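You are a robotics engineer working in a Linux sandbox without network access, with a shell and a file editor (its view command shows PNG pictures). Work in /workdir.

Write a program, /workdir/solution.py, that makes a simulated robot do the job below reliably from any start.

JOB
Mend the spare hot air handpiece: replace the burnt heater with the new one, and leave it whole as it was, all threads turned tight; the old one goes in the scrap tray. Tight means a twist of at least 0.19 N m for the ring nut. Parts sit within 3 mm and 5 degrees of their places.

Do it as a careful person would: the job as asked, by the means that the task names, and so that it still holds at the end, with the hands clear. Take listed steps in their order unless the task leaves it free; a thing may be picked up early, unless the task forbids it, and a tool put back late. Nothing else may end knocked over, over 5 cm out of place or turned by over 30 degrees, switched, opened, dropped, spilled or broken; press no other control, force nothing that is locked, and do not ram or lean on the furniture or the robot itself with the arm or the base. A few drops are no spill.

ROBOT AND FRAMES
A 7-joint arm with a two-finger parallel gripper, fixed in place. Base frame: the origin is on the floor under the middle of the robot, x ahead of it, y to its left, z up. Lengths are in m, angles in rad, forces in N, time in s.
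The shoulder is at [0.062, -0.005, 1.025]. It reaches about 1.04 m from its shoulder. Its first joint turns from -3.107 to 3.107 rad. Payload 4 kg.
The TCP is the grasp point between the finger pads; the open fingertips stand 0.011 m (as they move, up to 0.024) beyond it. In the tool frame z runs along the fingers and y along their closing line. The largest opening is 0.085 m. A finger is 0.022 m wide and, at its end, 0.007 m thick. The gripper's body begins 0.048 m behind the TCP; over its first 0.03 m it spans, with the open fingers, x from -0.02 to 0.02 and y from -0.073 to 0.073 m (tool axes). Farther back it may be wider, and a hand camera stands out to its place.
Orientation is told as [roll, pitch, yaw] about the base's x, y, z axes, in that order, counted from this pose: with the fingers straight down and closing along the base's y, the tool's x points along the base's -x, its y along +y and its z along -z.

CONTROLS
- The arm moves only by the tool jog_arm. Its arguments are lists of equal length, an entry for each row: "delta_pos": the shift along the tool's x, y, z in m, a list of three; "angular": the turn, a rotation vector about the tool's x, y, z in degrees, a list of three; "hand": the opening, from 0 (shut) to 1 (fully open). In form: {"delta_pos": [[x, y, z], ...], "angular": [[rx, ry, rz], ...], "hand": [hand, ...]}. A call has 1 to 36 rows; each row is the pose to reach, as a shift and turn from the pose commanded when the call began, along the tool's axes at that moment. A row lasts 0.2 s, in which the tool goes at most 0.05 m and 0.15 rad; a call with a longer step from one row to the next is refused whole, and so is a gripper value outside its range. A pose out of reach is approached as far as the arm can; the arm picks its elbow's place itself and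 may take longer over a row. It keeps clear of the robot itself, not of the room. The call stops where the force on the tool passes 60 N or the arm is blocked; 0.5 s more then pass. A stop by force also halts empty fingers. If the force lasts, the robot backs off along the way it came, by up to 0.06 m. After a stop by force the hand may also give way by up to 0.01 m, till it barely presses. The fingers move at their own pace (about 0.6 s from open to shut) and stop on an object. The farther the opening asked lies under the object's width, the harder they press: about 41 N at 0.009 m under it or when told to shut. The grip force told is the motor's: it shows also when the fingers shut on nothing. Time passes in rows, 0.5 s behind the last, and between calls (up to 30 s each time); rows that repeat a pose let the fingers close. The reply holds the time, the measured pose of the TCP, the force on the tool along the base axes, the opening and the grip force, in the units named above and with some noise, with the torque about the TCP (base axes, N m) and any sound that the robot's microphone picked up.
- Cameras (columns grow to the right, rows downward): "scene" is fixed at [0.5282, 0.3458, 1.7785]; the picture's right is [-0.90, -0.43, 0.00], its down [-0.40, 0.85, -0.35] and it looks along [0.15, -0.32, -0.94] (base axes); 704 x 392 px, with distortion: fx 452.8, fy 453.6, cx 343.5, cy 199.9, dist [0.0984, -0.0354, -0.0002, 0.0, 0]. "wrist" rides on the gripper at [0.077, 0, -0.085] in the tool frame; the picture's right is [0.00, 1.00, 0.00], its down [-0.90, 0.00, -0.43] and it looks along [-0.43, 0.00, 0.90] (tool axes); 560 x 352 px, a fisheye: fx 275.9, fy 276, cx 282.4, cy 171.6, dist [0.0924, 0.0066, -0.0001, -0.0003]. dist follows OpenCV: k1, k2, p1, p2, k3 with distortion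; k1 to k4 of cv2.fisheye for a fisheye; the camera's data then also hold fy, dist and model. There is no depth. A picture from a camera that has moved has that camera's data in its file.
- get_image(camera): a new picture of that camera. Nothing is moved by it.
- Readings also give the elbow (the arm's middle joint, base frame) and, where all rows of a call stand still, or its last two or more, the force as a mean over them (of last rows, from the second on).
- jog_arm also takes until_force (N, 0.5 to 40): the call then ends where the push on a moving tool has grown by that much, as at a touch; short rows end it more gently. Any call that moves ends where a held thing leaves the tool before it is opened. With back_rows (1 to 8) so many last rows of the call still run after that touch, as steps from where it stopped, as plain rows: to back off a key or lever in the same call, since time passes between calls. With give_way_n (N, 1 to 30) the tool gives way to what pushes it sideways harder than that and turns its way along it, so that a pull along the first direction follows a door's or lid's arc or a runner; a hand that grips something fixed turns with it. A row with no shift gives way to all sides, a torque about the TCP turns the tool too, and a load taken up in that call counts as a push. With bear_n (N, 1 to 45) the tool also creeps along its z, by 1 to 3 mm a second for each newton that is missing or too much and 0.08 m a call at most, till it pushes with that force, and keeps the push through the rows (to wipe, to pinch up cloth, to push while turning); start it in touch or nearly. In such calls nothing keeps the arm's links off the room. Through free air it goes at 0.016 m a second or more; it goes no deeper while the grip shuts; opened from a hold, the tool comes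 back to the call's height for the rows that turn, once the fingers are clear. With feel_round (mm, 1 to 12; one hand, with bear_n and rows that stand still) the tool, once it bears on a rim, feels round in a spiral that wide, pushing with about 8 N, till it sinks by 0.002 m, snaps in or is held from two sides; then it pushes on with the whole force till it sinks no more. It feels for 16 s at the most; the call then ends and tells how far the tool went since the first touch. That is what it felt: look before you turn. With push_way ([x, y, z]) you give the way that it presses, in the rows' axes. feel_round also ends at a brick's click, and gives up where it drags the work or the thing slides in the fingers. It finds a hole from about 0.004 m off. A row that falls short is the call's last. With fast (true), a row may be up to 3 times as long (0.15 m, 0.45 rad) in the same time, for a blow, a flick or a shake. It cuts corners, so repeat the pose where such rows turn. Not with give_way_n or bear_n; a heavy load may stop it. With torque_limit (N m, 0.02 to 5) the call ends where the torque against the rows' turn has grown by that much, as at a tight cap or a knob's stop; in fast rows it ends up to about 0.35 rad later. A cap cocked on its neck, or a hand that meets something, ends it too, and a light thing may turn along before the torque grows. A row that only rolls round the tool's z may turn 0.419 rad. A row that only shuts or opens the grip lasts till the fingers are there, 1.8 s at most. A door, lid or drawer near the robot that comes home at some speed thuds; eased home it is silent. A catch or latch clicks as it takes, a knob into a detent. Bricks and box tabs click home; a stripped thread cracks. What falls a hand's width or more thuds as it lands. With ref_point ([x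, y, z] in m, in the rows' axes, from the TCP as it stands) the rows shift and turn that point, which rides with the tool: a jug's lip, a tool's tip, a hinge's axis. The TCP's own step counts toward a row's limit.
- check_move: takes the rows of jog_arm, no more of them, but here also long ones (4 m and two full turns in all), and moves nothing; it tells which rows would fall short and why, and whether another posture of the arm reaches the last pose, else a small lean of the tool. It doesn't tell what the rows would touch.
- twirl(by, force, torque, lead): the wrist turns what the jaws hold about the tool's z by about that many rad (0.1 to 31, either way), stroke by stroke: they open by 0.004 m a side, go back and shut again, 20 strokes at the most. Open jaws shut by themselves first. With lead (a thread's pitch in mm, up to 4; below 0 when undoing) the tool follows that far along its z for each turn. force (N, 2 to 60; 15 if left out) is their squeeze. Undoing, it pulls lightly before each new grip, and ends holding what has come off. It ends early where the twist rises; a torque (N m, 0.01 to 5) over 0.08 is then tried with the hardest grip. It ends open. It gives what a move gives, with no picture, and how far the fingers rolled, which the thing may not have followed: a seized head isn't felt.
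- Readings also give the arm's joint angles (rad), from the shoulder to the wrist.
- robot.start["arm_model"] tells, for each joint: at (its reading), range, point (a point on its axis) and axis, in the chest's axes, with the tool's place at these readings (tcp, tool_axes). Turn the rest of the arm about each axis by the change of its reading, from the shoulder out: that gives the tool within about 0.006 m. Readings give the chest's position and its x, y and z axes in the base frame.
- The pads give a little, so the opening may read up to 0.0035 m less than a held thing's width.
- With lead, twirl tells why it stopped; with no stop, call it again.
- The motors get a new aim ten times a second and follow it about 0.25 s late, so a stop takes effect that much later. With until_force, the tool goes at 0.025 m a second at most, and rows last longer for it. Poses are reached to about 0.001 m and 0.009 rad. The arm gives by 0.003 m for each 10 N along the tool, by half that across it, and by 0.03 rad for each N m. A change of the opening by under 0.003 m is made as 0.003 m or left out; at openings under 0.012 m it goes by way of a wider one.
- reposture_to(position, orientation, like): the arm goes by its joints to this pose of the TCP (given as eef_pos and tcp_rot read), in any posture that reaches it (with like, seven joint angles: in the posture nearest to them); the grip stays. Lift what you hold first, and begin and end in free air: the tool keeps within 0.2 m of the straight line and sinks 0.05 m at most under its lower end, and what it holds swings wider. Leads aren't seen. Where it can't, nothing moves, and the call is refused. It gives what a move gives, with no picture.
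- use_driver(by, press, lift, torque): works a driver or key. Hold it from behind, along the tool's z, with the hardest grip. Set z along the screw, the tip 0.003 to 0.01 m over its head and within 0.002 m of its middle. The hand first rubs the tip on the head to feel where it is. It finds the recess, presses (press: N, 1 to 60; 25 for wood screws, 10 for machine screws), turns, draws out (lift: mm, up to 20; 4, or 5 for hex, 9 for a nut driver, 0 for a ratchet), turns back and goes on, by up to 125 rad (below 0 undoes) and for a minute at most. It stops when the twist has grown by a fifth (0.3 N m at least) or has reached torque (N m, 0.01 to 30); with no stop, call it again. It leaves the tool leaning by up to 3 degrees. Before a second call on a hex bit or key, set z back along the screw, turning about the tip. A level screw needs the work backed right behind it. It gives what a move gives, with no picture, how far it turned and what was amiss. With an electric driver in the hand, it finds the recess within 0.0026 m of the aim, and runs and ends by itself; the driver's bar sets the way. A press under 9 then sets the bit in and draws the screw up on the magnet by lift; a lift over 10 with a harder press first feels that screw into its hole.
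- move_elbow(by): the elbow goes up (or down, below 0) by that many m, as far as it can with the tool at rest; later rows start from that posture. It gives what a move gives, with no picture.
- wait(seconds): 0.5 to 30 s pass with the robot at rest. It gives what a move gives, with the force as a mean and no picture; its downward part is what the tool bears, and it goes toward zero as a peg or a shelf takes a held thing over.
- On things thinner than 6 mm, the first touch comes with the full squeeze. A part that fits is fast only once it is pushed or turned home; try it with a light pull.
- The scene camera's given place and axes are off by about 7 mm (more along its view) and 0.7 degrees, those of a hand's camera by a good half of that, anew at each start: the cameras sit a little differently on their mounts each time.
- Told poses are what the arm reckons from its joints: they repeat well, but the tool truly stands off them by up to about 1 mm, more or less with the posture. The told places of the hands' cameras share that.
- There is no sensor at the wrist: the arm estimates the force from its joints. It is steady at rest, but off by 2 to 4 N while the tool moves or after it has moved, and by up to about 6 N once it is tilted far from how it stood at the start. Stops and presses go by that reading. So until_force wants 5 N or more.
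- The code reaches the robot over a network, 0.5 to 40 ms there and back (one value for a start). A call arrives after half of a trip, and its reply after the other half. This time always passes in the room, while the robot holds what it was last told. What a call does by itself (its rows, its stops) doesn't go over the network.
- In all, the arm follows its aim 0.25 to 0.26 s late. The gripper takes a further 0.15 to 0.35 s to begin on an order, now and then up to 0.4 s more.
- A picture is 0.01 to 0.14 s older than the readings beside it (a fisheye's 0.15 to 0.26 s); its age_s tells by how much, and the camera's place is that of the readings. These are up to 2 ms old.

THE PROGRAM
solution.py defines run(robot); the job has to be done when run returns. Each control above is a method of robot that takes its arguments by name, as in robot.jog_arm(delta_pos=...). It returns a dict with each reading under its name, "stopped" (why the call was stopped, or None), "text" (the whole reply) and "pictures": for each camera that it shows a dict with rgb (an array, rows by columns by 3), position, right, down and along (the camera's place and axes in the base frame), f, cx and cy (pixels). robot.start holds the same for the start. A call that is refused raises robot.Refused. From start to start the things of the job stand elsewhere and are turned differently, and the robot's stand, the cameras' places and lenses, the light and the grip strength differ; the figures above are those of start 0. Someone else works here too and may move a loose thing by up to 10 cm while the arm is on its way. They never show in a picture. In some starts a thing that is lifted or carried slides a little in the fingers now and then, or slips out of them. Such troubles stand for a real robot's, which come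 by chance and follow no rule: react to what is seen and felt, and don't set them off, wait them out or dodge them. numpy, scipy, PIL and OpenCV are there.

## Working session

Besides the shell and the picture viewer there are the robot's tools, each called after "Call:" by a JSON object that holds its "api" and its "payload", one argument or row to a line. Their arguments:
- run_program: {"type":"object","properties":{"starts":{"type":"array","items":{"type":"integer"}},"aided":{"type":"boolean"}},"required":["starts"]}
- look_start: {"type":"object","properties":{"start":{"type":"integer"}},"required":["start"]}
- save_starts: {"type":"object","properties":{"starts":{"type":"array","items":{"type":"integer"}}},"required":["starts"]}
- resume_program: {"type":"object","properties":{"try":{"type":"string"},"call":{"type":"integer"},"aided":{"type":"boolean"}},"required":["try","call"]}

Start 0 reads:
clock: 0.0
eef_pos: [0.3925, 0.2393, 1.1023]
tcp_rot: [0.0, 0.0, 0.002]
force: [0.0, 0.0, 0.0]
moment: [0.0, 0.0, 0.0]
grip_width: 0.0852
grip_force: 0.0
joint angles: [0.325, 0.257, -0.4, 1.403, 0.099, 1.503, 2.426]
elbow: [0.1608, 0.028, 1.4321]
chest position: [0.0001, 0.0, 1.0248]
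chest axes: [[1.0, 0.0002, 0.0], [-0.0002, 1.0, 0.0], [0.0, 0.0, 1.0]]
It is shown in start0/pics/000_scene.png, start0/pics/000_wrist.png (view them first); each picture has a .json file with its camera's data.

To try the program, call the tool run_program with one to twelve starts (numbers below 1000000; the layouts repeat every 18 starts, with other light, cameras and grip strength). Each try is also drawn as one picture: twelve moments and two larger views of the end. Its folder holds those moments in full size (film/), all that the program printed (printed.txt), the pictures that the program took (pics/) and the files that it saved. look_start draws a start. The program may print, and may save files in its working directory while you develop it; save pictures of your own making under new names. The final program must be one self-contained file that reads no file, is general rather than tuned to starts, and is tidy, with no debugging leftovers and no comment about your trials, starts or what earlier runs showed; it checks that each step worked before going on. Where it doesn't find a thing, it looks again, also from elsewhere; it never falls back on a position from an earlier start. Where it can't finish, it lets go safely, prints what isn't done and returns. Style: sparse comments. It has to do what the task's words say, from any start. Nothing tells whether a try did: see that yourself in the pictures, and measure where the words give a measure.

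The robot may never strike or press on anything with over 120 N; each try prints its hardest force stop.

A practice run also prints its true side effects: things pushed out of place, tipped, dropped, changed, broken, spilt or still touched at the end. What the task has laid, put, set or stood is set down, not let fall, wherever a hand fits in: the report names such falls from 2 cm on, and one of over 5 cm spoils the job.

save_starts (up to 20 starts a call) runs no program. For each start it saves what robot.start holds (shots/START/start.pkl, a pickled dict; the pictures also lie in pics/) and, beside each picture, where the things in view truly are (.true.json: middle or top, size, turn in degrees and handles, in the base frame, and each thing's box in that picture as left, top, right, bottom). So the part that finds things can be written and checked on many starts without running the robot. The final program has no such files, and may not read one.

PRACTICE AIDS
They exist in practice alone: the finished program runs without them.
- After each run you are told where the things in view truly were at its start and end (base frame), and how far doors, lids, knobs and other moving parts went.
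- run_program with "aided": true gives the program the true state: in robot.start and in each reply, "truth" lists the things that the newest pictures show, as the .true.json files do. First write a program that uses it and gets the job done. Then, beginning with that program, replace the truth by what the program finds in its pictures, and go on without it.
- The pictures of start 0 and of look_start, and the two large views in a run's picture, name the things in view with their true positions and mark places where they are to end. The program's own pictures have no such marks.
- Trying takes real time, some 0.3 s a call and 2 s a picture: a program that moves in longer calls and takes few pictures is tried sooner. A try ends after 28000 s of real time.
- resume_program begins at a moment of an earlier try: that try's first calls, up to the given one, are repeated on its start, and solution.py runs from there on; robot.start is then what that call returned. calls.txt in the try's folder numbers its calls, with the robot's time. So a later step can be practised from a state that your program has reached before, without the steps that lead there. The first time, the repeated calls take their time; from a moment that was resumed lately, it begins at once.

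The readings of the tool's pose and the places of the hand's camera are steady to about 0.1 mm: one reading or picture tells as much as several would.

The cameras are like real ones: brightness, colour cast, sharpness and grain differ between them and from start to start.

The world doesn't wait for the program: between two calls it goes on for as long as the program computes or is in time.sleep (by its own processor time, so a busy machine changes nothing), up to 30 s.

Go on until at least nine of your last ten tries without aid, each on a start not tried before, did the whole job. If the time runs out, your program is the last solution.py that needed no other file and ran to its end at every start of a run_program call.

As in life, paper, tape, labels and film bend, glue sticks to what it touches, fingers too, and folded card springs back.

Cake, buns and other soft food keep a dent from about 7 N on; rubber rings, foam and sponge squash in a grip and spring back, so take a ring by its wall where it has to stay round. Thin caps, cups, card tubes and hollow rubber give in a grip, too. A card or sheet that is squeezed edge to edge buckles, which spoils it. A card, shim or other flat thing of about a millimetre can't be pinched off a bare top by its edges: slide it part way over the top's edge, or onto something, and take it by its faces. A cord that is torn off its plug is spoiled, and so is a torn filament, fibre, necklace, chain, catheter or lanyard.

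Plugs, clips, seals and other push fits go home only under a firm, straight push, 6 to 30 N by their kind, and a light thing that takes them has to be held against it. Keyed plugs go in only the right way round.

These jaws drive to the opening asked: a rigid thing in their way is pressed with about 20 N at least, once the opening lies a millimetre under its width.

```bash
cd /workdir; ls -laR . | head -50; cat start0/pics/*.json; nproc; free -g; python3 -c "import numpy, scipy, cv2, PIL; print(numpy.__version__, scipy.__version__, cv2.__version__, PIL.__version__)"
```

```text
.:
total 16
drwxr-xr-x  4 agent agent 4096 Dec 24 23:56 .
drwxr-xr-x 22 root  root  4096 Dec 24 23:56 ..
drwxr-xr-x  2 agent agent 4096 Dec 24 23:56 pics
drwxr-xr-x  3 agent agent 4096 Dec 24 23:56 start0

./pics:
total 8
drwxr-xr-x 2 agent agent 4096 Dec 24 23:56 .
drwxr-xr-x 4 agent agent 4096 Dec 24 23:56 ..

./start0:
total 12
drwxr-xr-x 3 agent agent 4096 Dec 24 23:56 .
drwxr-xr-x 4 agent agent 4096 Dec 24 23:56 ..
drwxr-xr-x 2 agent agent 4096 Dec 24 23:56 pics

./start0/pics:
total 656
drwxr-xr-x 2 agent agent   4096 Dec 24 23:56 .
drwxr-xr-x 3 agent agent   4096 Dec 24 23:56 ..
-rw-r--r-- 1 agent agent    275 Jan  1  1970 000_scene.json
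-rw-r--r-- 1 agent agent 369301 Jan  1  1970 000_scene.png
-rw-r--r-- 1 agent agent    270 Jan  1  1970 000_wrist.json
-rw-r--r-- 1 agent agent 280139 Jan  1  1970 000_wrist.png
{"position": [0.5282, 0.3458, 1.7785], "right": [-0.9036, -0.4284, 0.0], "down": [-0.4013, 0.8465, -0.3498], "along": [0.1499, -0.3161, -0.9368], "f": 452.8, "cx": 343.5, "cy": 199.9, "fy": 453.6, "dist": [0.0984, -0.0354, -0.0002, 0.0, 0], "model": "radial", "age_s": 0.042}{"position": [0.315, 0.239, 1.1875], "right": [-0.0018, 1.0, 0.0005], "down": [0.9031, 0.0014, 0.4296], "along": [0.4296, 0.0012, -0.9031], "f": 275.9, "cx": 282.4, "cy": 171.6, "fy": 276.0, "dist": [0.0924, 0.0066, -0.0001, -0.0003], "model": "fisheye", "age_s": 0.194}2
               total        used        free      shared  buff/cache   available
Mem:               3           0           3           0           0           3
Swap:              0           0           0
2.3.5 1.16.1 4.12.0 12.3.0
```

View /workdir/start0/pics/000_scene.png

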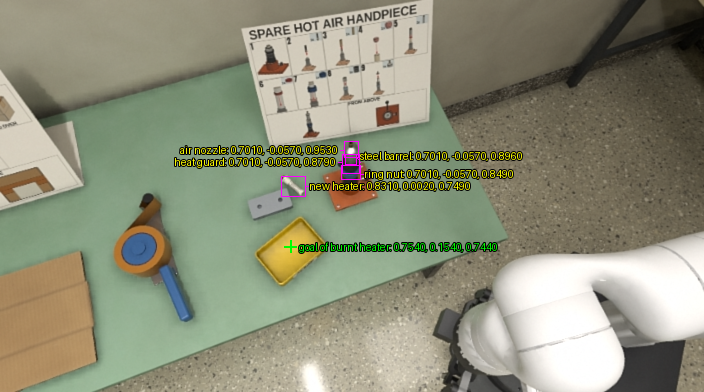

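View /workdir/start0/pics/000_wrist.png

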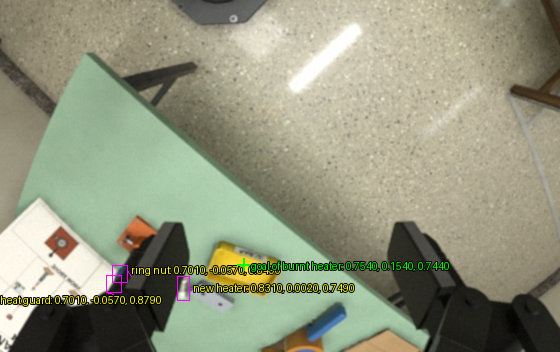

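Call:
{"api": "save_starts", "payload": {
  "starts": [0,1,2,3,4,5,6,7,8,9,10,11,12,13,14,15,16,17]
}}

```text
shots/0: start.pkl, pics/000_scene.true.json, pics/000_wrist.true.json
shots/1: start.pkl, pics/000_scene.true.json, pics/000_wrist.true.json
shots/2: start.pkl, pics/000_scene.true.json, pics/000_wrist.true.json
shots/3: start.pkl, pics/000_scene.true.json, pics/000_wrist.true.json
shots/4: start.pkl, pics/000_scene.true.json, pics/000_wrist.true.json
shots/5: start.pkl, pics/000_scene.true.json, pics/000_wrist.true.json
shots/6: start.pkl, pics/000_scene.true.json, pics/000_wrist.true.json
shots/7: start.pkl, pics/000_scene.true.json, pics/000_wrist.true.json
shots/8: start.pkl, pics/000_scene.true.json, pics/000_wrist.true.json
shots/9: start.pkl, pics/000_scene.true.json, pics/000_wrist.true.json
shots/10: start.pkl, pics/000_scene.true.json, pics/000_wrist.true.json
shots/11: start.pkl, pics/000_scene.true.json, pics/000_wrist.true.json
shots/12: start.pkl, pics/000_scene.true.json, pics/000_wrist.true.json
shots/13: start.pkl, pics/000_scene.true.json, pics/000_wrist.true.json
shots/14: start.pkl, pics/000_scene.true.json, pics/000_wrist.true.json
shots/15: start.pkl, pics/000_scene.true.json, pics/000_wrist.true.json
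shots/16: start.pkl, pics/000_scene.true.json, pics/000_wrist.true.json
shots/17: start.pkl, pics/000_scene.true.json, pics/000_wrist.true.json
```

Call:
{"api": "look_start", "payload": {
  "start": 1
}}

```text
clock: 0.0
eef_pos: [0.3924, -0.2403, 1.1026]
tcp_rot: [0.0, 0.0, 0.002]
force: [0.0, 0.0, 0.0]
moment: [0.0, 0.0, 0.0]
grip_width: 0.0852
grip_force: 0.1
joint angles: [-0.321, 0.234, 0.407, 1.422, -0.093, 1.504, -2.416]
elbow: [0.1532, -0.0369, 1.4341]
chest position: [0.0, -0.0001, 1.025]
chest axes: [[1.0, 0.0002, 0.0], [-0.0002, 1.0, 0.0], [0.0, 0.0, 1.0]]
pictures: runs/002_start1/pics/000_scene.png, runs/002_start1/pics/000_wrist.png
```

```bash
cd /workdir; cat shots/0/pics/000_scene.true.json; echo; cat shots/0/pics/000_wrist.true.json; echo; python3 -c "
import pickle
s=pickle.load(open('shots/0/start.pkl','rb'))
for k,v in s.items():
    if k=='pictures':
        for c,p in v.items():
            print(c,{a:(b if a!='rgb' else b.shape) for a,b in p.items()})
    else: print(k,v)
"; ls shots/0/pics
```

```text
{"time_s": 0.0, "things": [{"name": "steel barrel", "centre": [0.701, -0.057, 0.896], "size": [0.03, 0.03, 0.102], "yaw": -135.0, "tilt": 0, "foot_top_z": [0.845, 0.947], "box": [345, 154, 356, 164]}, {"name": "heat guard", "centre": [0.701, -0.057, 0.879], "size": [0.036, 0.036, 0.036], "yaw": -135.0, "tilt": 0, "foot_top_z": [0.861, 0.897], "box": [342, 154, 359, 173]}, {"name": "new heater", "centre": [0.831, 0.002, 0.749], "size": [0.021, 0.021, 0.068], "yaw": -107.0, "tilt": 93, "foot_top_z": [0.733, 0.766], "box": [281, 176, 305, 196]}, {"name": "ring nut", "centre": [0.701, -0.057, 0.849], "size": [0.043, 0.043, 0.025], "yaw": -135.0, "tilt": 0, "foot_top_z": [0.836, 0.861], "box": [341, 165, 360, 179]}, {"name": "air nozzle", "centre":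 [0.701, -0.057, 0.953], "size": [0.03, 0.03, 0.034], "yaw": -135.0, "tilt": 0, "foot_top_z": [0.936, 0.97], "box": [344, 141, 358, 157]}, {"name": "scrap", "top": [0.754, 0.154, 0.744], "size": [0.134, 0.094], "yaw": -113.0}]}
{"time_s": 0.0, "things": [{"name": "steel barrel", "centre": [0.701, -0.057, 0.896], "size": [0.03, 0.03, 0.102], "yaw": -135.0, "tilt": 0, "foot_top_z": [0.845, 0.947]}, {"name": "heat guard", "centre": [0.701, -0.057, 0.879], "size": [0.036, 0.036, 0.036], "yaw": -135.0, "tilt": 0, "foot_top_z": [0.861, 0.897], "box": [106, 275, 121, 292]}, {"name": "new heater", "centre": [0.831, 0.002, 0.749], "size": [0.021, 0.021, 0.068], "yaw": -107.0, "tilt": 93, "foot_top_z": [0.733, 0.766], "box": [177, 276, 189, 300]}, {"name": "ring nut", "centre": [0.701, -0.057, 0.849], "size": [0.043, 0.043, 0.025], "yaw": -135.0, "tilt": 0, "foot_top_z": [0.836, 0.861], "box": [112, 265, 127, 282]}, {"name": "air nozzle", "centre": [0.701, -0.057, 0.953], "size": [0.03, 0.03, 0.034], "yaw": -135.0, "tilt": 0, "foot_top_z": [0.936, 0.97]}, {"name": "scrap", "top": [0.754, 0.154, 0.744], "size": [0.134, 0.094], "yaw": -113.0}]}
stopped None
text clock: 0.0
eef_pos: [0.3925, 0.2393, 1.1023]
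tcp_rot: [0.0, 0.0, 0.002]
force: [0.0, 0.0, 0.0]
moment: [0.0, 0.0, 0.0]
grip_width: 0.0852
grip_force: 0.0
joint angles: [0.325, 0.257, -0.4, 1.403, 0.099, 1.503, 2.426]
elbow: [0.1608, 0.028, 1.4321]
chest position: [0.0001, 0.0, 1.0248]
chest axes: [[1.0, 0.0002, 0.0], [-0.0002, 1.0, 0.0], [0.0, 0.0, 1.0]]
clock 0.0
eef_pos [0.3925, 0.2393, 1.1023]
tcp_rot [0.0, 0.0, 0.002]
force [0.0, 0.0, 0.0]
moment [0.0, 0.0, 0.0]
grip_width 0.0852
grip_force 0.0
joint angles [0.325, 0.257, -0.4, 1.403, 0.099, 1.503, 2.426]
elbow [0.1608, 0.028, 1.4321]
chest position [0.0001, 0.0, 1.0248]
chest axes [[1.0, 0.0002, 0.0], [-0.0002, 1.0, 0.0], [0.0, 0.0, 1.0]]
scene {'position': array([0.5282, 0.3458, 1.7785]), 'right': array([-0.9036, -0.4284,  0.    ]), 'down': array([-0.4013,  0.8465, -0.3498]), 'along': array([ 0.1499, -0.3161, -0.9368]), 'f': 452.8, 'cx': 343.5, 'cy': 199.9, 'fy': 453.6, 'dist': array([ 0.0984, -0.0354, -0.0002,  0.    ,  0.    ]), 'model': 'radial', 'age_s': 0.042, 'rgb': (392, 704, 3)}
wrist {'position': array([0.315 , 0.239 , 1.1875]), 'right': array([-1.8e-03,  1.0e+00,  5.0e-04]), 'down': array([0.9031, 0.0014, 0.4296]), 'along': array([ 0.4296,  0.0012, -0.9031]), 'f': 275.9, 'cx': 282.4, 'cy': 171.6, 'fy': 276.0, 'dist': array([ 0.0924,  0.0066, -0.0001, -0.0003]), 'model': 'fisheye', 'age_s': 0.194, 'rgb': (352, 560, 3)}
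arm_model {'at': [0.32428, 0.25587, -0.39881, 1.40237, 0.09896, 1.50255, 2.42513], 'range': [[-3.05433, 3.05433], [-2.19911, 2.19911], [-3.05433, 3.05433], [0.03491, 2.53073], [-3.05433, 3.05433], [-2.04204, 2.04204], [-3.05433, 3.05433]], 'point': [[0.06, 0.0, -0.1284], [0.0617, -0.0051, 0.0], [0.1142, 0.0058, 0.2035], [0.1605, 0.0276, 0.4077], [0.313, 0.1692, 0.3942], [0.3925, 0.2389, 0.387], [0.3924, 0.239, 0.2196]], 'axis': [[0.0, 0.0, 1.0], [-0.3186, 0.9479, 0.0], [-0.2399, -0.0806, -0.9675], [-0.6497, 0.7538, 0.0983], [-0.7514, -0.6564, 0.0677], [-0.6579, 0.7531, -0.0003], [-0.0005, -0.0001, 1.0]], 'slides': [False, False, False, False, False, False, False], 'tcp': [0.3925, 0.239, 0.0775], 'tool_axes': [[-1.0, -0.0017, -0.0005], [-0.0017, 1.0, 0.0001], [0.0005, 0.0001, -1.0]]}
000_scene.json
000_scene.png
000_scene.true.json
000_wrist.json
000_wrist.png
000_wrist.true.json
```

View /workdir/runs/002_start1/pics/000_scene.png

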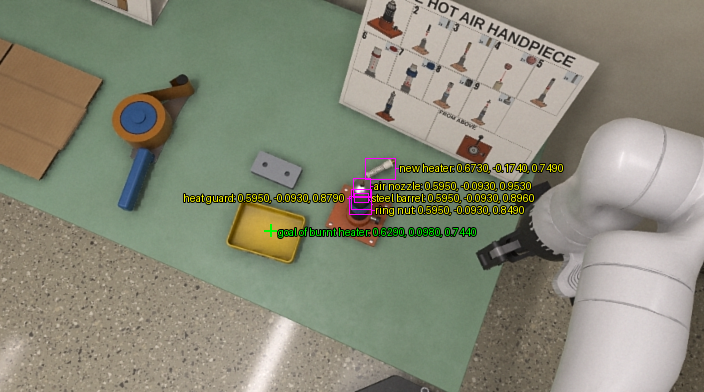

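```bash
cd /workdir; mkdir -p tmp; python3 -c "
import json,pickle,numpy as np
from PIL import Image
ims=[]
for i in range(18):
    s=pickle.load(open(f'shots/{i}/start.pkl','rb'))
    t=json.load(open(f'shots/{i}/pics/000_scene.true.json'))
    print(i,s['eef_pos'],s['pictures']['scene']['position'],s['pictures']['scene']['along'],s['pictures']['scene']['rgb'].shape,s['pictures']['wrist']['rgb'].shape, s['pictures']['wrist']['f'], s['chest position'])
    for th in t['things']:
        print('    ',th['name'],th.get('centre',th.get('top')),th['size'],th['yaw'],th.get('tilt'),th.get('foot_top_z'))
    ims.append(s['pictures']['scene']['rgb'])
for k in range(3):
    g=np.vstack([np.hstack(ims[6*k+2*r:6*k+2*r+2]) for r in range(3)])
    Image.fromarray(g).save(f'tmp/m{k}.png')
"
```

```text
0 [0.3925, 0.2393, 1.1023] [0.5282 0.3458 1.7785] [ 0.1499 -0.3161 -0.9368] (392, 704, 3) (352, 560, 3) 275.9 [0.0001, 0.0, 1.0248]
     steel barrel [0.701, -0.057, 0.896] [0.03, 0.03, 0.102] -135.0 0 [0.845, 0.947]
     heat guard [0.701, -0.057, 0.879] [0.036, 0.036, 0.036] -135.0 0 [0.861, 0.897]
     new heater [0.831, 0.002, 0.749] [0.021, 0.021, 0.068] -107.0 93 [0.733, 0.766]
     ring nut [0.701, -0.057, 0.849] [0.043, 0.043, 0.025] -135.0 0 [0.836, 0.861]
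     air nozzle [0.701, -0.057, 0.953] [0.03, 0.03, 0.034] -135.0 0 [0.936, 0.97]
     scrap [0.754, 0.154, 0.744] [0.134, 0.094] -113.0 None None
1 [0.3924, -0.2403, 1.1026] [0.3548 0.0406 1.8075] [ 0.2528 -0.0987 -0.9625] (392, 704, 3) (352, 560, 3) 275.9 [0.0, -0.0001, 1.025]
     steel barrel [0.595, -0.093, 0.896] [0.03, 0.03, 0.102] -135.0 0 [0.845, 0.947]
     heat guard [0.595, -0.093, 0.879] [0.036, 0.036, 0.036] -135.0 0 [0.861, 0.897]
     new heater [0.673, -0.174, 0.749] [0.021, 0.021, 0.068] 5.0 93 [0.733, 0.766]
     ring nut [0.595, -0.093, 0.849] [0.043, 0.043, 0.025] -135.0 0 [0.836, 0.861]
     air nozzle [0.595, -0.093, 0.953] [0.03, 0.03, 0.034] -135.0 0 [0.936, 0.97]
     scrap [0.629, 0.098, 0.744] [0.134, 0.094] -128.0 None None
2 [0.2806, 0.2491, 1.1427] [0.3858 0.388  1.785 ] [ 0.2149 -0.3676 -0.9048] (392, 704, 3) (352, 560, 3) 275.9 [0.0001, 0.0001, 1.0248]
     steel barrel [0.63, -0.057, 0.896] [0.03, 0.03, 0.102] -135.0 0 [0.845, 0.947]
     heat guard [0.63, -0.057, 0.879] [0.036, 0.036, 0.036] -135.0 0 [0.861, 0.897]
     new heater [0.667, 0.019, 0.749] [0.021, 0.021, 0.068] 49.0 93 [0.733, 0.766]
     ring nut [0.63, -0.057, 0.849] [0.043, 0.043, 0.025] -135.0 0 [0.836, 0.861]
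     air nozzle [0.63, -0.057, 0.953] [0.03, 0.03, 0.034] -135.0 0 [0.936, 0.97]
     scrap [0.659, 0.164, 0.744] [0.134, 0.094] -118.0 None None
3 [0.403, -0.2214, 1.1239] [0.4403 0.3021 1.7708] [ 0.2091 -0.26   -0.9427] (392, 704, 3) (352, 560, 3) 275.9 [0.0001, 0.0002, 1.0248]
     steel barrel [0.63, -0.057, 0.896] [0.03, 0.03, 0.102] -135.0 0 [0.845, 0.947]
     heat guard [0.63, -0.057, 0.879] [0.036, 0.036, 0.036] -135.0 0 [0.861, 0.897]
     new heater [0.648, 0.07, 0.749] [0.021, 0.021, 0.068] 102.0 93 [0.737, 0.762]
     ring nut [0.63, -0.057, 0.849] [0.043, 0.043, 0.025] -135.0 0 [0.836, 0.861]
     air nozzle [0.63, -0.057, 0.953] [0.03, 0.03, 0.034] -135.0 0 [0.936, 0.97]
     scrap [0.732, 0.189, 0.744] [0.134, 0.094] -155.0 None None
4 [0.3628, 0.0993, 1.1695] [0.6435 0.2654 1.773 ] [-0.0835 -0.2538 -0.9636] (392, 704, 3) (352, 560, 3) 275.9 [-0.0002, 0.0, 1.0246]
     steel barrel [0.605, -0.086, 0.896] [0.03, 0.03, 0.102] 180.0 0 [0.845, 0.947]
     heat guard [0.605, -0.086, 0.879] [0.036, 0.036, 0.036] 180.0 0 [0.861, 0.897]
     new heater [0.521, -0.024, 0.749] [0.021, 0.021, 0.068] 153.0 93 [0.733, 0.766]
     ring nut [0.605, -0.086, 0.849] [0.043, 0.043, 0.025] 180.0 0 [0.836, 0.861]
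     air nozzle [0.605, -0.086, 0.953] [0.03, 0.03, 0.034] 180.0 0 [0.936, 0.97]
     scrap [0.718, 0.066, 0.744] [0.134, 0.094] 157.0 None None
5 [0.3759, -0.0269, 1.1363] [0.4199 0.3033 1.802 ] [ 0.28   -0.1646 -0.9458] (392, 704, 3) (352, 560, 3) 275.9 [-0.0, 0.0002, 1.0251]
     steel barrel [0.665, 0.049, 0.896] [0.03, 0.03, 0.102] -135.0 0 [0.845, 0.947]
     heat guard [0.665, 0.049, 0.879] [0.036, 0.036, 0.036] -135.0 0 [0.861, 0.897]
     new heater [0.798, 0.07, 0.749] [0.021, 0.021, 0.068] 57.0 93 [0.737, 0.762]
     ring nut [0.665, 0.049, 0.849] [0.043, 0.043, 0.025] -135.0 0 [0.836, 0.861]
     air nozzle [0.665, 0.049, 0.953] [0.03, 0.03, 0.034] -135.0 0 [0.936, 0.97]
     scrap [0.711, 0.221, 0.744] [0.134, 0.094] -140.0 None None
6 [0.366, 0.2529, 1.195] [0.6115 0.3917 1.7549] [-0.0507 -0.3693 -0.9279] (392, 704, 3) (352, 560, 3) 275.9 [-0.0, 0.0, 1.0249]
     steel barrel [0.63, -0.057, 0.896] [0.03, 0.03, 0.102] -135.0 0 [0.845, 0.947]
     heat guard [0.63, -0.057, 0.879] [0.036, 0.036, 0.036] -135.0 0 [0.861, 0.897]
     new heater [0.498, -0.03, 0.749] [0.021, 0.021, 0.068] 93.0 93 [0.737, 0.762]
     ring nut [0.63, -0.057, 0.849] [0.043, 0.043, 0.025] -135.0 0 [0.836, 0.861]
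     air nozzle [0.63, -0.057, 0.953] [0.03, 0.03, 0.034] -135.0 0 [0.936, 0.97]
     scrap [0.659, 0.149, 0.744] [0.134, 0.094] -122.0 None None
7 [0.3751, -0.0337, 1.1401] [0.9197 0.4936 1.5532] [-0.4104 -0.5679 -0.7135] (392, 704, 3) (352, 560, 3) 275.9 [-0.0002, 0.0001, 1.0248]
     steel barrel [0.63, -0.057, 0.896] [0.03, 0.03, 0.102] -135.0 0 [0.845, 0.947]
     heat guard [0.63, -0.057, 0.879] [0.036, 0.036, 0.036] -135.0 0 [0.861, 0.897]
     new heater [0.692, 0.047, 0.749] [0.021, 0.021, 0.068] -129.0 93 [0.737, 0.762]
     ring nut [0.63, -0.057, 0.849] [0.043, 0.043, 0.025] -135.0 0 [0.836, 0.861]
     air nozzle [0.63, -0.057, 0.953] [0.03, 0.03, 0.034] -135.0 0 [0.936, 0.97]
     scrap [0.631, 0.118, 0.744] [0.134, 0.094] -145.0 None None
8 [0.3735, -0.0462, 1.1944] [0.7752 0.8036 1.8207] [-0.1256 -0.6618 -0.7391] (392, 704, 3) (352, 560, 3) 275.9 [-0.0, -0.0001, 1.025]
     steel barrel [0.63, -0.057, 0.896] [0.03, 0.03, 0.102] -135.0 0 [0.845, 0.947]
     heat guard [0.63, -0.057, 0.879] [0.036, 0.036, 0.036] -135.0 0 [0.861, 0.897]
     new heater [0.595, -0.125, 0.755] [0.021, 0.021, 0.068] -173.0 103 [0.737, 0.773]
     ring nut [0.63, -0.057, 0.849] [0.043, 0.043, 0.025] -135.0 0 [0.836, 0.861]
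     air nozzle [0.63, -0.057, 0.953] [0.03, 0.03, 0.034] -135.0 0 [0.936, 0.97]
     scrap [0.708, 0.141, 0.744] [0.134, 0.094] -132.0 None None
9 [0.3474, -0.1449, 1.1947] [ 0.3884 -0.0255  1.7997] [ 0.3121  0.1086 -0.9438] (392, 704, 3) (352, 560, 3) 275.9 [0.0, -0.0002, 1.0247]
     steel barrel [0.665, -0.022, 0.896] [0.03, 0.03, 0.102] -135.0 0 [0.845, 0.947]
     heat guard [0.665, -0.022, 0.879] [0.036, 0.036, 0.036] -135.0 0 [0.861, 0.897]
     new heater [0.761, -0.024, 0.749] [0.021, 0.021, 0.068] -150.0 93 [0.735, 0.763]
     ring nut [0.665, -0.022, 0.849] [0.043, 0.043, 0.025] -135.0 0 [0.836, 0.861]
     air nozzle [0.665, -0.022, 0.953] [0.03, 0.03, 0.034] -135.0 0 [0.936, 0.97]
     scrap [0.687, 0.179, 0.744] [0.134, 0.094] -160.0 None None
10 [0.41, 0.0993, 1.1024] [0.5245 0.3824 1.7681] [ 0.085  -0.3605 -0.9289] (392, 704, 3) (352, 560, 3) 275.9 [-0.0001, -0.0001, 1.0249]
     steel barrel [0.63, -0.057, 0.896] [0.03, 0.03, 0.102] -135.0 0 [0.845, 0.947]
     heat guard [0.63, -0.057, 0.879] [0.036, 0.036, 0.036] -135.0 0 [0.861, 0.897]
     new heater [0.863, -0.02, 0.749] [0.021, 0.021, 0.068] -100.0 93 [0.737, 0.762]
     ring nut [0.63, -0.057, 0.849] [0.043, 0.043, 0.025] -135.0 0 [0.836, 0.861]
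     air nozzle [0.63, -0.057, 0.953] [0.03, 0.03, 0.034] -135.0 0 [0.936, 0.97]
     scrap [0.653, 0.157, 0.744] [0.134, 0.094] -143.0 None None
     scrap tray [0.653, 0.157, 0.755] [0.14, 0.1, 0.03] -143.0 0 [0.74, 0.77]
11 [0.3404, -0.2919, 1.1706] [ 0.2863 -0.0545  1.8073] [ 0.3429  0.1106 -0.9328] (392, 704, 3) (352, 560, 3) 275.9 [0.0002, -0.0002, 1.0249]
     steel barrel [0.595, -0.022, 0.896] [0.03, 0.03, 0.102] -135.0 0 [0.845, 0.947]
     heat guard [0.595, -0.022, 0.879] [0.036, 0.036, 0.036] -135.0 0 [0.861, 0.897]
     new heater [0.491, 0.137, 0.749] [0.021, 0.021, 0.068] 52.0 93 [0.737, 0.762]
     ring nut [0.595, -0.022, 0.849] [0.043, 0.043, 0.025] -135.0 0 [0.836, 0.861]
     air nozzle [0.595, -0.022, 0.953] [0.03, 0.03, 0.034] -135.0 0 [0.936, 0.97]
     scrap [0.652, 0.16, 0.744] [0.134, 0.094] -139.0 None None
12 [0.3603, 0.1079, 1.1766] [0.3575 0.1543 1.7923] [ 0.3255  0.0069 -0.9455] (392, 704, 3) (352, 560, 3) 275.9 [-0.0, -0.0001, 1.0247]
     steel barrel [0.665, 0.12, 0.896] [0.03, 0.03, 0.102] -135.0 0 [0.845, 0.947]
     heat guard [0.665, 0.12, 0.879] [0.036, 0.036, 0.036] -135.0 0 [0.861, 0.897]
     new heater [0.542, 0.184, 0.749] [0.021, 0.021, 0.068] -145.0 93 [0.737, 0.762]
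     ring nut [0.665, 0.12, 0.849] [0.043, 0.043, 0.025] -135.0 0 [0.836, 0.861]
     air nozzle [0.665, 0.12, 0.953] [0.03, 0.03, 0.034] -135.0 0 [0.936, 0.97]
     scrap [0.642, 0.274, 0.744] [0.134, 0.094] -144.0 None None
13 [0.3675, -0.0804, 1.1677] [0.3123 0.2103 1.8025] [ 0.4328 -0.0634 -0.8993] (392, 704, 3) (352, 560, 3) 275.9 [0.0001, 0.0, 1.0247]
     steel barrel [0.665, 0.049, 0.896] [0.03, 0.03, 0.102] -135.0 0 [0.845, 0.947]
     heat guard [0.665, 0.049, 0.879] [0.036, 0.036, 0.036] -135.0 0 [0.861, 0.897]
     new heater [0.736, -0.008, 0.749] [0.021, 0.021, 0.068] -174.0 93 [0.737, 0.762]
     ring nut [0.665, 0.049, 0.849] [0.043, 0.043, 0.025] -135.0 0 [0.836, 0.861]
     air nozzle [0.665, 0.049, 0.953] [0.03, 0.03, 0.034] -135.0 0 [0.936, 0.97]
     scrap [0.713, 0.252, 0.744] [0.134, 0.094] -104.0 None None
14 [0.2569, -0.275, 1.1322] [ 0.65   -0.121   1.7926] [-0.2405 -0.264  -0.9341] (392, 704, 3) (352, 560, 3) 275.9 [-0.0001, -0.0, 1.0247]
     steel barrel [0.355, -0.436, 0.896] [0.03, 0.03, 0.102] 180.0 0 [0.845, 0.947]
     heat guard [0.355, -0.436, 0.879] [0.036, 0.036, 0.036] 180.0 0 [0.861, 0.897]
     new heater [0.411, -0.561, 0.749] [0.021, 0.021, 0.068] -38.0 93 [0.737, 0.762]
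     ring nut [0.355, -0.436, 0.849] [0.043, 0.043, 0.025] 180.0 0 [0.836, 0.861]
     air nozzle [0.355, -0.436, 0.953] [0.03, 0.03, 0.034] 180.0 0 [0.936, 0.97]
     scrap [0.563, -0.322, 0.744] [0.134, 0.094] 144.0 None None
15 [0.4096, -0.2089, 1.1651] [0.2824 0.2747 1.797 ] [ 0.4062 -0.1204 -0.9058] (392, 704, 3) (352, 560, 3) 275.9 [0.0, -0.0, 1.0247]
     steel barrel [0.665, 0.049, 0.896] [0.03, 0.03, 0.102] -135.0 0 [0.845, 0.947]
     heat guard [0.665, 0.049, 0.879] [0.036, 0.036, 0.036] -135.0 0 [0.861, 0.897]
     new heater [0.729, 0.126, 0.749] [0.021, 0.021, 0.068] -63.0 93 [0.737, 0.762]
     ring nut [0.665, 0.049, 0.849] [0.043, 0.043, 0.025] -135.0 0 [0.836, 0.861]
     air nozzle [0.665, 0.049, 0.953] [0.03, 0.03, 0.034] -135.0 0 [0.936, 0.97]
     scrap [0.634, 0.222, 0.744] [0.134, 0.094] -129.0 None None
16 [0.371, -0.0674, 1.1683] [0.5211 0.2616 1.8212] [ 0.1147 -0.1221 -0.9859] (392, 704, 3) (352, 560, 3) 275.9 [-0.0001, -0.0001, 1.0246]
     steel barrel [0.665, -0.022, 0.896] [0.03, 0.03, 0.102] -135.0 0 [0.845, 0.947]
     heat guard [0.665, -0.022, 0.879] [0.036, 0.036, 0.036] -135.0 0 [0.861, 0.897]
     new heater [0.783, 0.209, 0.749] [0.021, 0.021, 0.068] 30.0 93 [0.737, 0.762]
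     ring nut [0.665, -0.022, 0.849] [0.043, 0.043, 0.025] -135.0 0 [0.836, 0.861]
     air nozzle [0.665, -0.022, 0.953] [0.03, 0.03, 0.034] -135.0 0 [0.936, 0.97]
     scrap [0.644, 0.209, 0.744] [0.134, 0.094] -134.0 None None
17 [0.4118, -0.2044, 1.1239] [0.2386 0.3337 1.8415] [ 0.4913 -0.0354 -0.8703] (392, 704, 3) (352, 560, 3) 275.9 [-0.0001, 0.0001, 1.0248]
     steel barrel [0.665, 0.12, 0.896] [0.03, 0.03, 0.102] -135.0 0 [0.845, 0.947]
     heat guard [0.665, 0.12, 0.879] [0.036, 0.036, 0.036] -135.0 0 [0.861, 0.897]
     new heater [0.615, 0.23, 0.749] [0.021, 0.021, 0.068] 50.0 93 [0.737, 0.762]
     ring nut [0.665, 0.12, 0.849] [0.043, 0.043, 0.025] -135.0 0 [0.836, 0.861]
     air nozzle [0.665, 0.12, 0.953] [0.03, 0.03, 0.034] -135.0 0 [0.936, 0.97]
     scrap [0.707, 0.357, 0.744] [0.134, 0.094] -131.0 None None
```

View /workdir/tmp/m0.png

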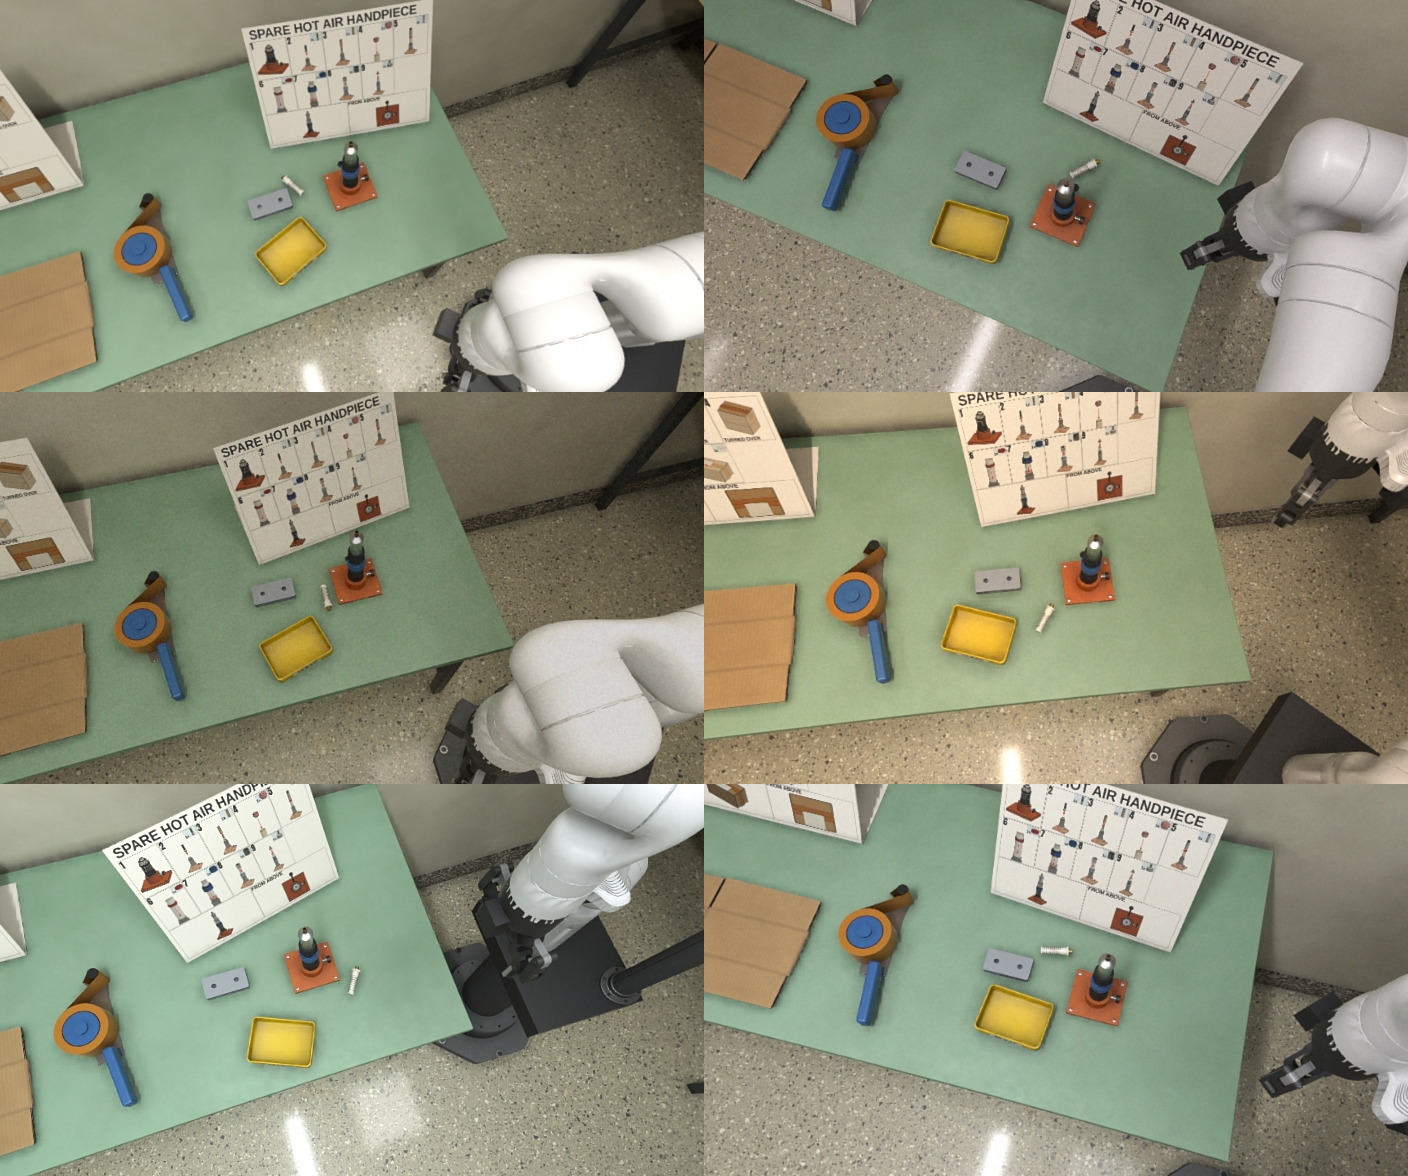

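View /workdir/tmp/m1.png

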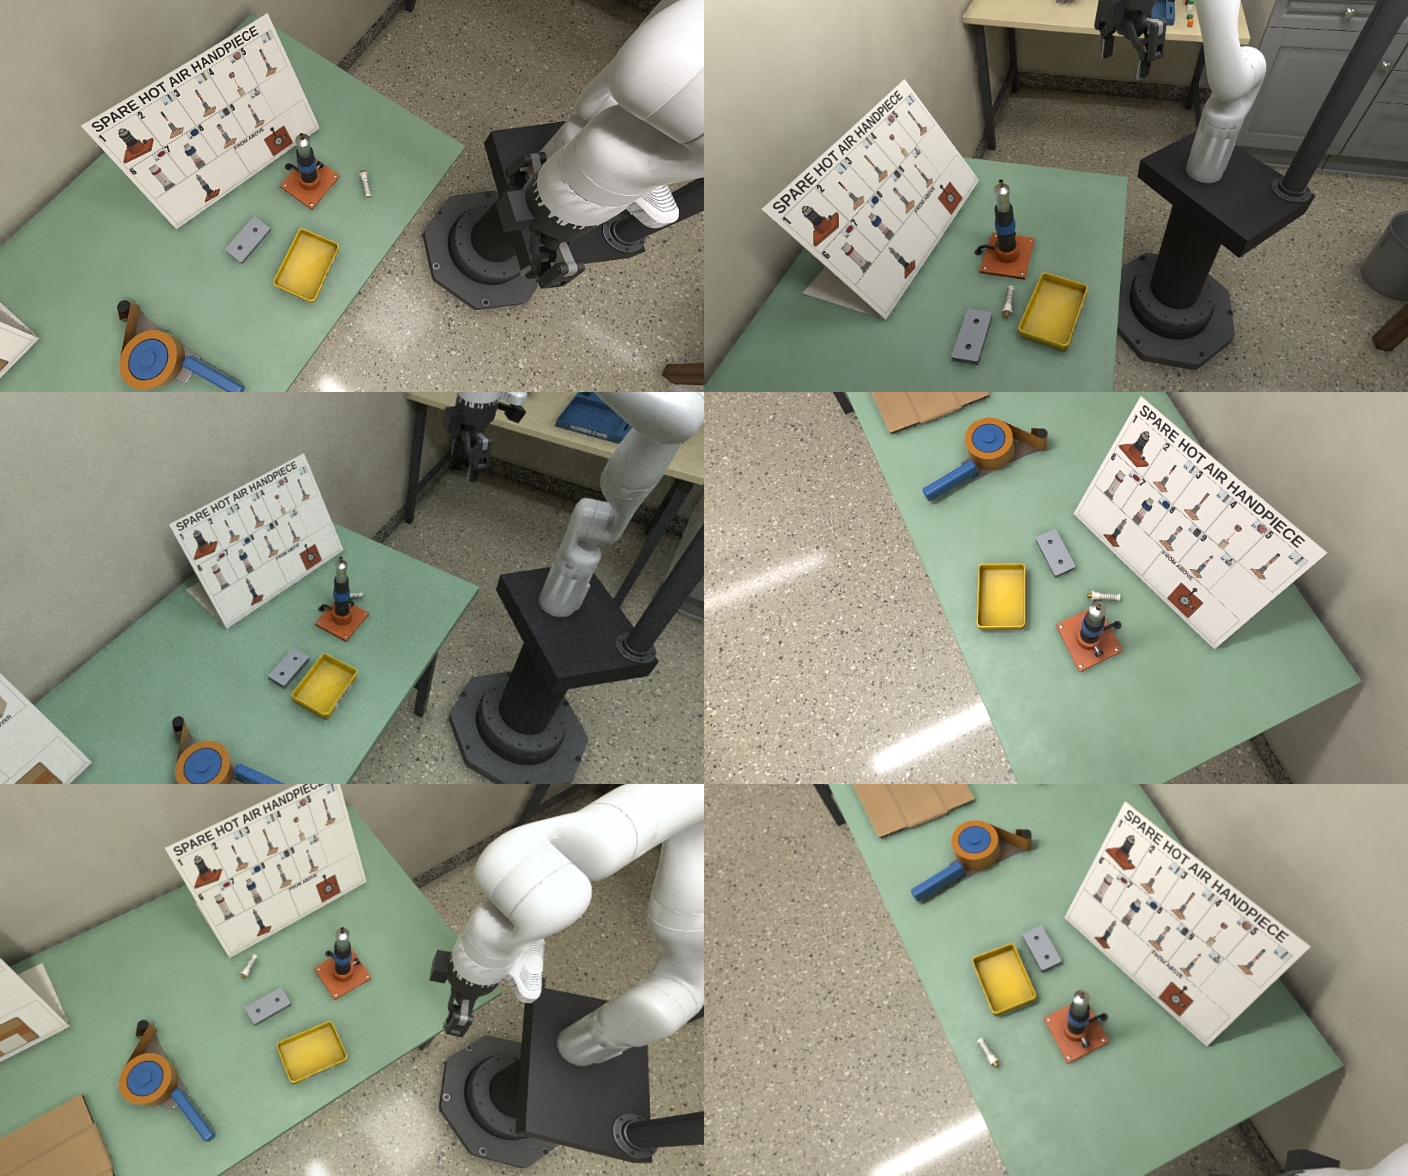

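View /workdir/tmp/m2.png

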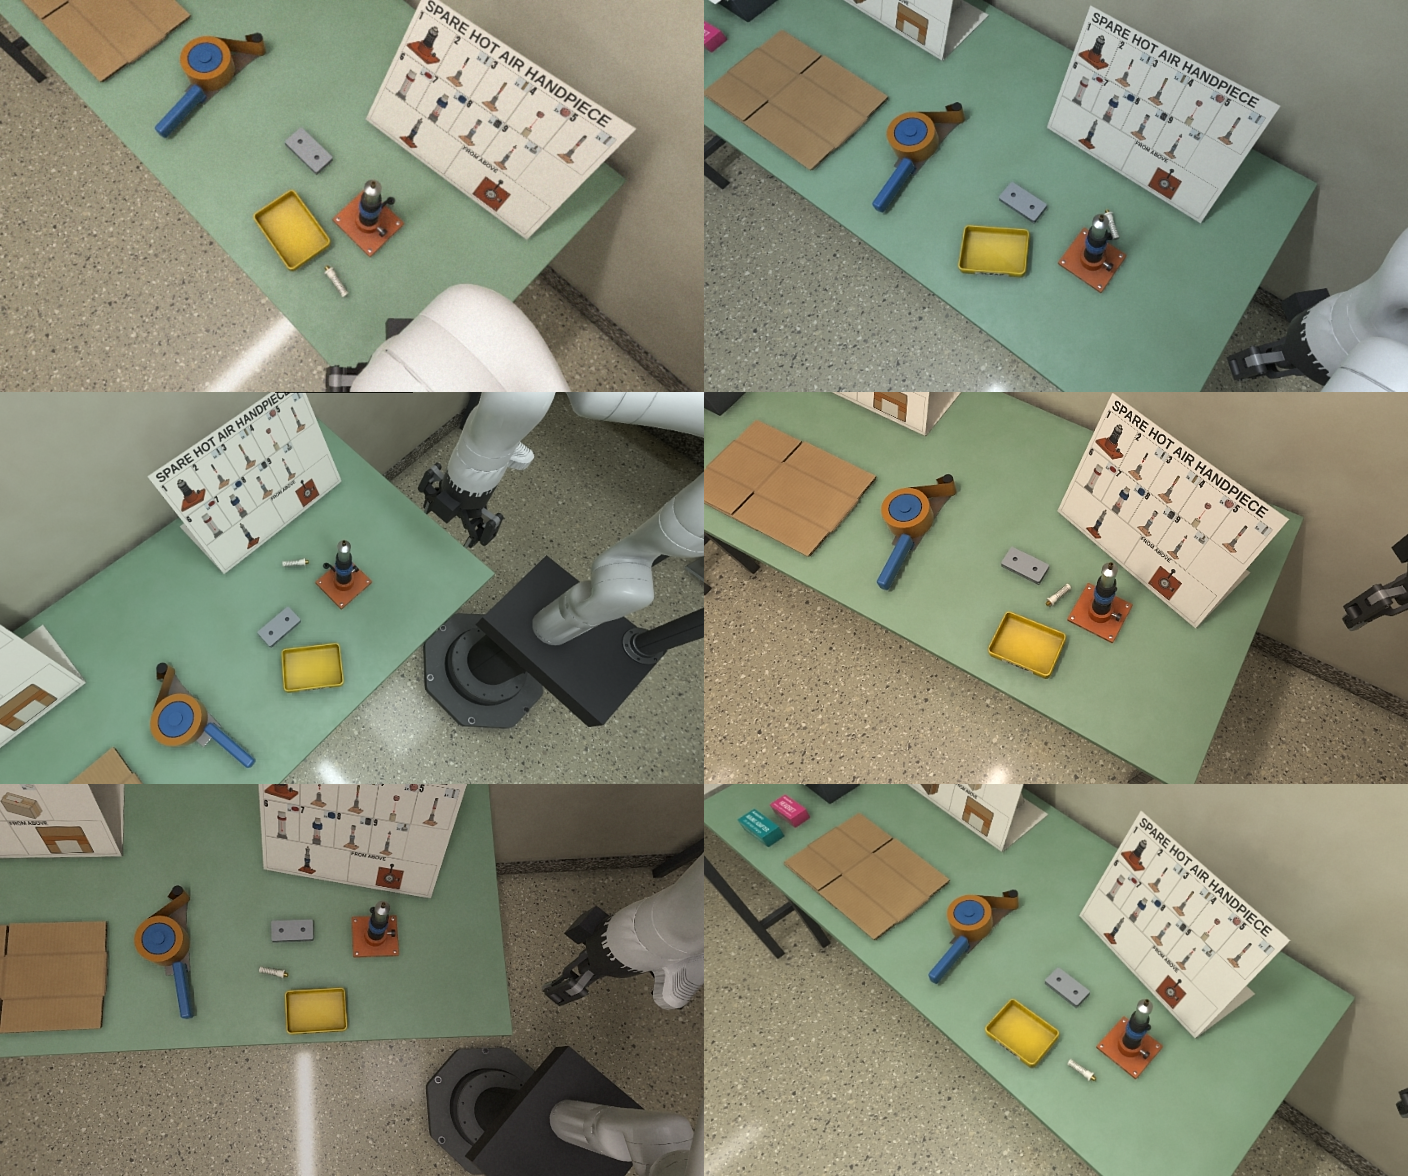

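```bash
cd /workdir; mkdir -p dev; cat > dev/base.py <<'EOF'
import numpy as np, cv2, pickle
from scipy.spatial.transform import Rotation as Rot

R0 = np.diag([-1.0, 1.0, -1.0])
UP = np.array([0, 0, 1.0])

def unit(v):
    v = np.asarray(v, float); return v / np.linalg.norm(v)
def rot_of(rpy):
    return Rot.from_euler('xyz', rpy).as_matrix() @ R0
def rpy_of(R):
    return Rot.from_matrix(R @ R0).as_euler('xyz')
def rotv(v):
    return Rot.from_rotvec(v).as_matrix()
def down(yaw):
    return rot_of([0, 0, yaw])
def frame(z, x):
    z = unit(z); x = unit(np.asarray(x, float) - z * np.dot(x, z))
    return np.column_stack([x, np.cross(z, x), z])

class Cam:
    def __init__(s, pic):
        s.rgb = pic.get('rgb'); s.p = np.array(pic['position'], float)
        M = np.column_stack([pic['right'], pic['down'], pic['along']])
        u, _, vt = np.linalg.svd(M); s.R = u @ vt
        s.K = np.array([[pic['f'], 0, pic['cx']], [0, pic['fy'], pic['cy']], [0, 0, 1.0]])
        s.d = np.array(pic['dist'], float); s.fish = pic['model'] == 'fisheye'
    def project(s, P):
        P = np.asarray(P, float); Q = (P.reshape(-1, 3) - s.p) @ s.R
        r = np.hypot(Q[:, 0], Q[:, 1]) + 1e-12
        if s.fish:
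            t = np.arctan2(r, Q[:, 2]); t2 = t * t
            k = t * (1 + t2 * (s.d[0] + t2 * (s.d[1] + t2 * (s.d[2] + t2 * s.d[3])))) / r
            x, y = Q[:, 0] * k, Q[:, 1] * k
        else:
            x, y = Q[:, 0] / Q[:, 2], Q[:, 1] / Q[:, 2]; r2 = np.minimum(x * x + y * y, 1.5)
            k = 1 + r2 * (s.d[0] + r2 * (s.d[1] + r2 * s.d[4]))
            x, y = (x * k + 2 * s.d[2] * x * y + s.d[3] * (r2 + 2 * x * x), y * k + s.d[2] * (r2 + 2 * y * y) + 2 * s.d[3] * x * y)
        return np.stack([s.K[0, 0] * x + s.K[0, 2], s.K[1, 1] * y + s.K[1, 2]], -1).reshape(P.shape[:-1] + (2,))
    def rays(s, uv):
        uv = np.asarray(uv, float); q = uv.reshape(-1, 1, 2)
        n = (cv2.fisheye.undistortPoints(q, s.K, s.d) if s.fish else cv2.undistortPoints(q, s.K, s.d)).reshape(-1, 2)
        d = np.column_stack([n, np.ones(len(n))]) @ s.R.T
        return (d / np.linalg.norm(d, axis=1)[:, None]).reshape(uv.shape[:-1] + (3,))
    def on_level(s, uv, z):
        d = s.rays(uv)
        return s.p + d * ((z - s.p[2]) / d[..., 2])[..., None]

CAMP = np.array([0.077, 0, -0.085]); CAMA = unit([-0.43, 0, 0.903])
def cam_pose(target, look, dist, up=UP):
    """Tool pose whose hand camera looks along `look` at target; camera side (tool x) towards `up`."""
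    look = unit(look); u = unit(np.asarray(up, float) - look * np.dot(up, look))
    W = np.column_stack([u, np.cross(look, u), look])
    a = CAMA; ut = np.array([a[2], 0, -a[0]])
    T = np.column_stack([ut, np.cross(a, ut), a])
    R = W @ T.T
    return np.asarray(target) - look * dist - R @ CAMP, R

class Arm:
    def __init__(s, robot):
        s.r = robot; s.last = robot.start; s.hand = float(np.clip(robot.start['grip_width'] / 0.085, 0, 1)); s.n = 0
        s.sync()
    def sync(s):
        s.p, s.R = s.pos.copy(), s.rot.copy()
    @property
    def pos(s): return np.array(s.last['eef_pos'], float)
    @property
    def rot(s): return rot_of(s.last['tcp_rot'])
    def rows(s, poses, hands=None, **kw):
        out = None
        hands = [s.hand] * len(poses) if hands is None else hands
        for i in range(0, len(poses), 36):
            ch = poses[i:i + 36]
            out = s.r.jog_arm(delta_pos=[(s.R.T @ (p - s.p)).tolist() for p, _ in ch],
                              angular=[np.degrees(Rot.from_matrix(s.R.T @ R).as_rotvec()).tolist() for _, R in ch],
                              hand=[float(h) for h in hands[i:i + 36]], **kw)
            s.last = out; s.hand = hands[i:i + 36][-1]
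            if out['stopped']:
                print('STOP', out['stopped']); s.sync(); return out
            s.p, s.R = np.array(ch[-1][0], float), ch[-1][1]
        return out
    def line(s, p0, R0_, p, R, step=0.04, turn=0.12):
        w = Rot.from_matrix(R @ R0_.T).as_rotvec()
        n = int(max(1, np.ceil(np.linalg.norm(p - p0) / step), np.ceil(np.linalg.norm(w) / turn)))
        return [(p0 + (p - p0) * k / n, rotv(w * k / n) @ R0_) for k in range(1, n + 1)]
    def go(s, p=None, R=None, step=0.04, turn=0.12, hand=None, **kw):
        p = s.p if p is None else np.asarray(p, float); R = s.R if R is None else R
        L = s.line(s.p, s.R, p, R, step, turn)
        return s.rows(L, None if hand is None else [hand] * len(L), **kw)
    def grip(s, w, n=1):
        return s.rows([(s.p, s.R)] * n, [float(np.clip(w / 0.085, 0, 1))] * n)
    def pic(s, cam='wrist', name=None):
        o = s.r.get_image(camera=cam)
        pic = o['pictures'][cam]
        if name:
            pickle.dump({'pic': pic, 'pos': s.pos, 'rot': s.rot, 'truth': o.get('truth')}, open(name + '.pkl', 'wb'))
        return Cam(pic)
    def show(s, tag=''):
        l = s.last
        print(tag, 't', l['clock'], 'pos', l['eef_pos'], 'err', np.round((s.pos - s.p) * 1000, 1), 'rerr', np.round(np.degrees(Rot.from_matrix(s.rot @ s.R.T).as_rotvec()), 2), 'F', l['force'], 'M', l['moment'], 'w', l['grip_width'], l['grip_force'], 'q', l['joint angles'], l['stopped'])
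EOF
python3 - <<'EOF'
import sys; sys.path.insert(0,'dev')
from base import *
s=pickle.load(open('shots/0/start.pkl','rb'))
c=Cam(s['pictures']['scene'])
print(c.on_level([[270,148],[430,128],[270,204],[352,187]],0.74))
print(c.on_level([[270,204]],0.755))
for z in (0.9,0.95,1.0): print(z,c.on_level([[242,28],[432,0]],z))
print(c.project([[0.701,-0.057,0.97],[0.831,0.002,0.749]]))
EOF
```

```text
[[ 0.92386335 -0.05167929  0.74      ]
 [ 0.57709344 -0.27942788  0.74      ]
 [ 0.8514256   0.08164086  0.74      ]
 [ 0.68991284 -0.04434134  0.74      ]]
[[0.84675696 0.08545635 0.755     ]]
0.9 [[ 1.07114952 -0.23913382  0.9       ]
 [ 0.69602615 -0.50807064  0.9       ]]
0.95 [[ 1.04024744 -0.20584219  0.95      ]
 [ 0.68647429 -0.45947243  0.95      ]]
1.0 [[ 1.00934536 -0.17255057  1.        ]
 [ 0.67692243 -0.41087421  1.        ]]
[[351.68612005 136.26902304]
 [292.29175117 178.61643585]]
```

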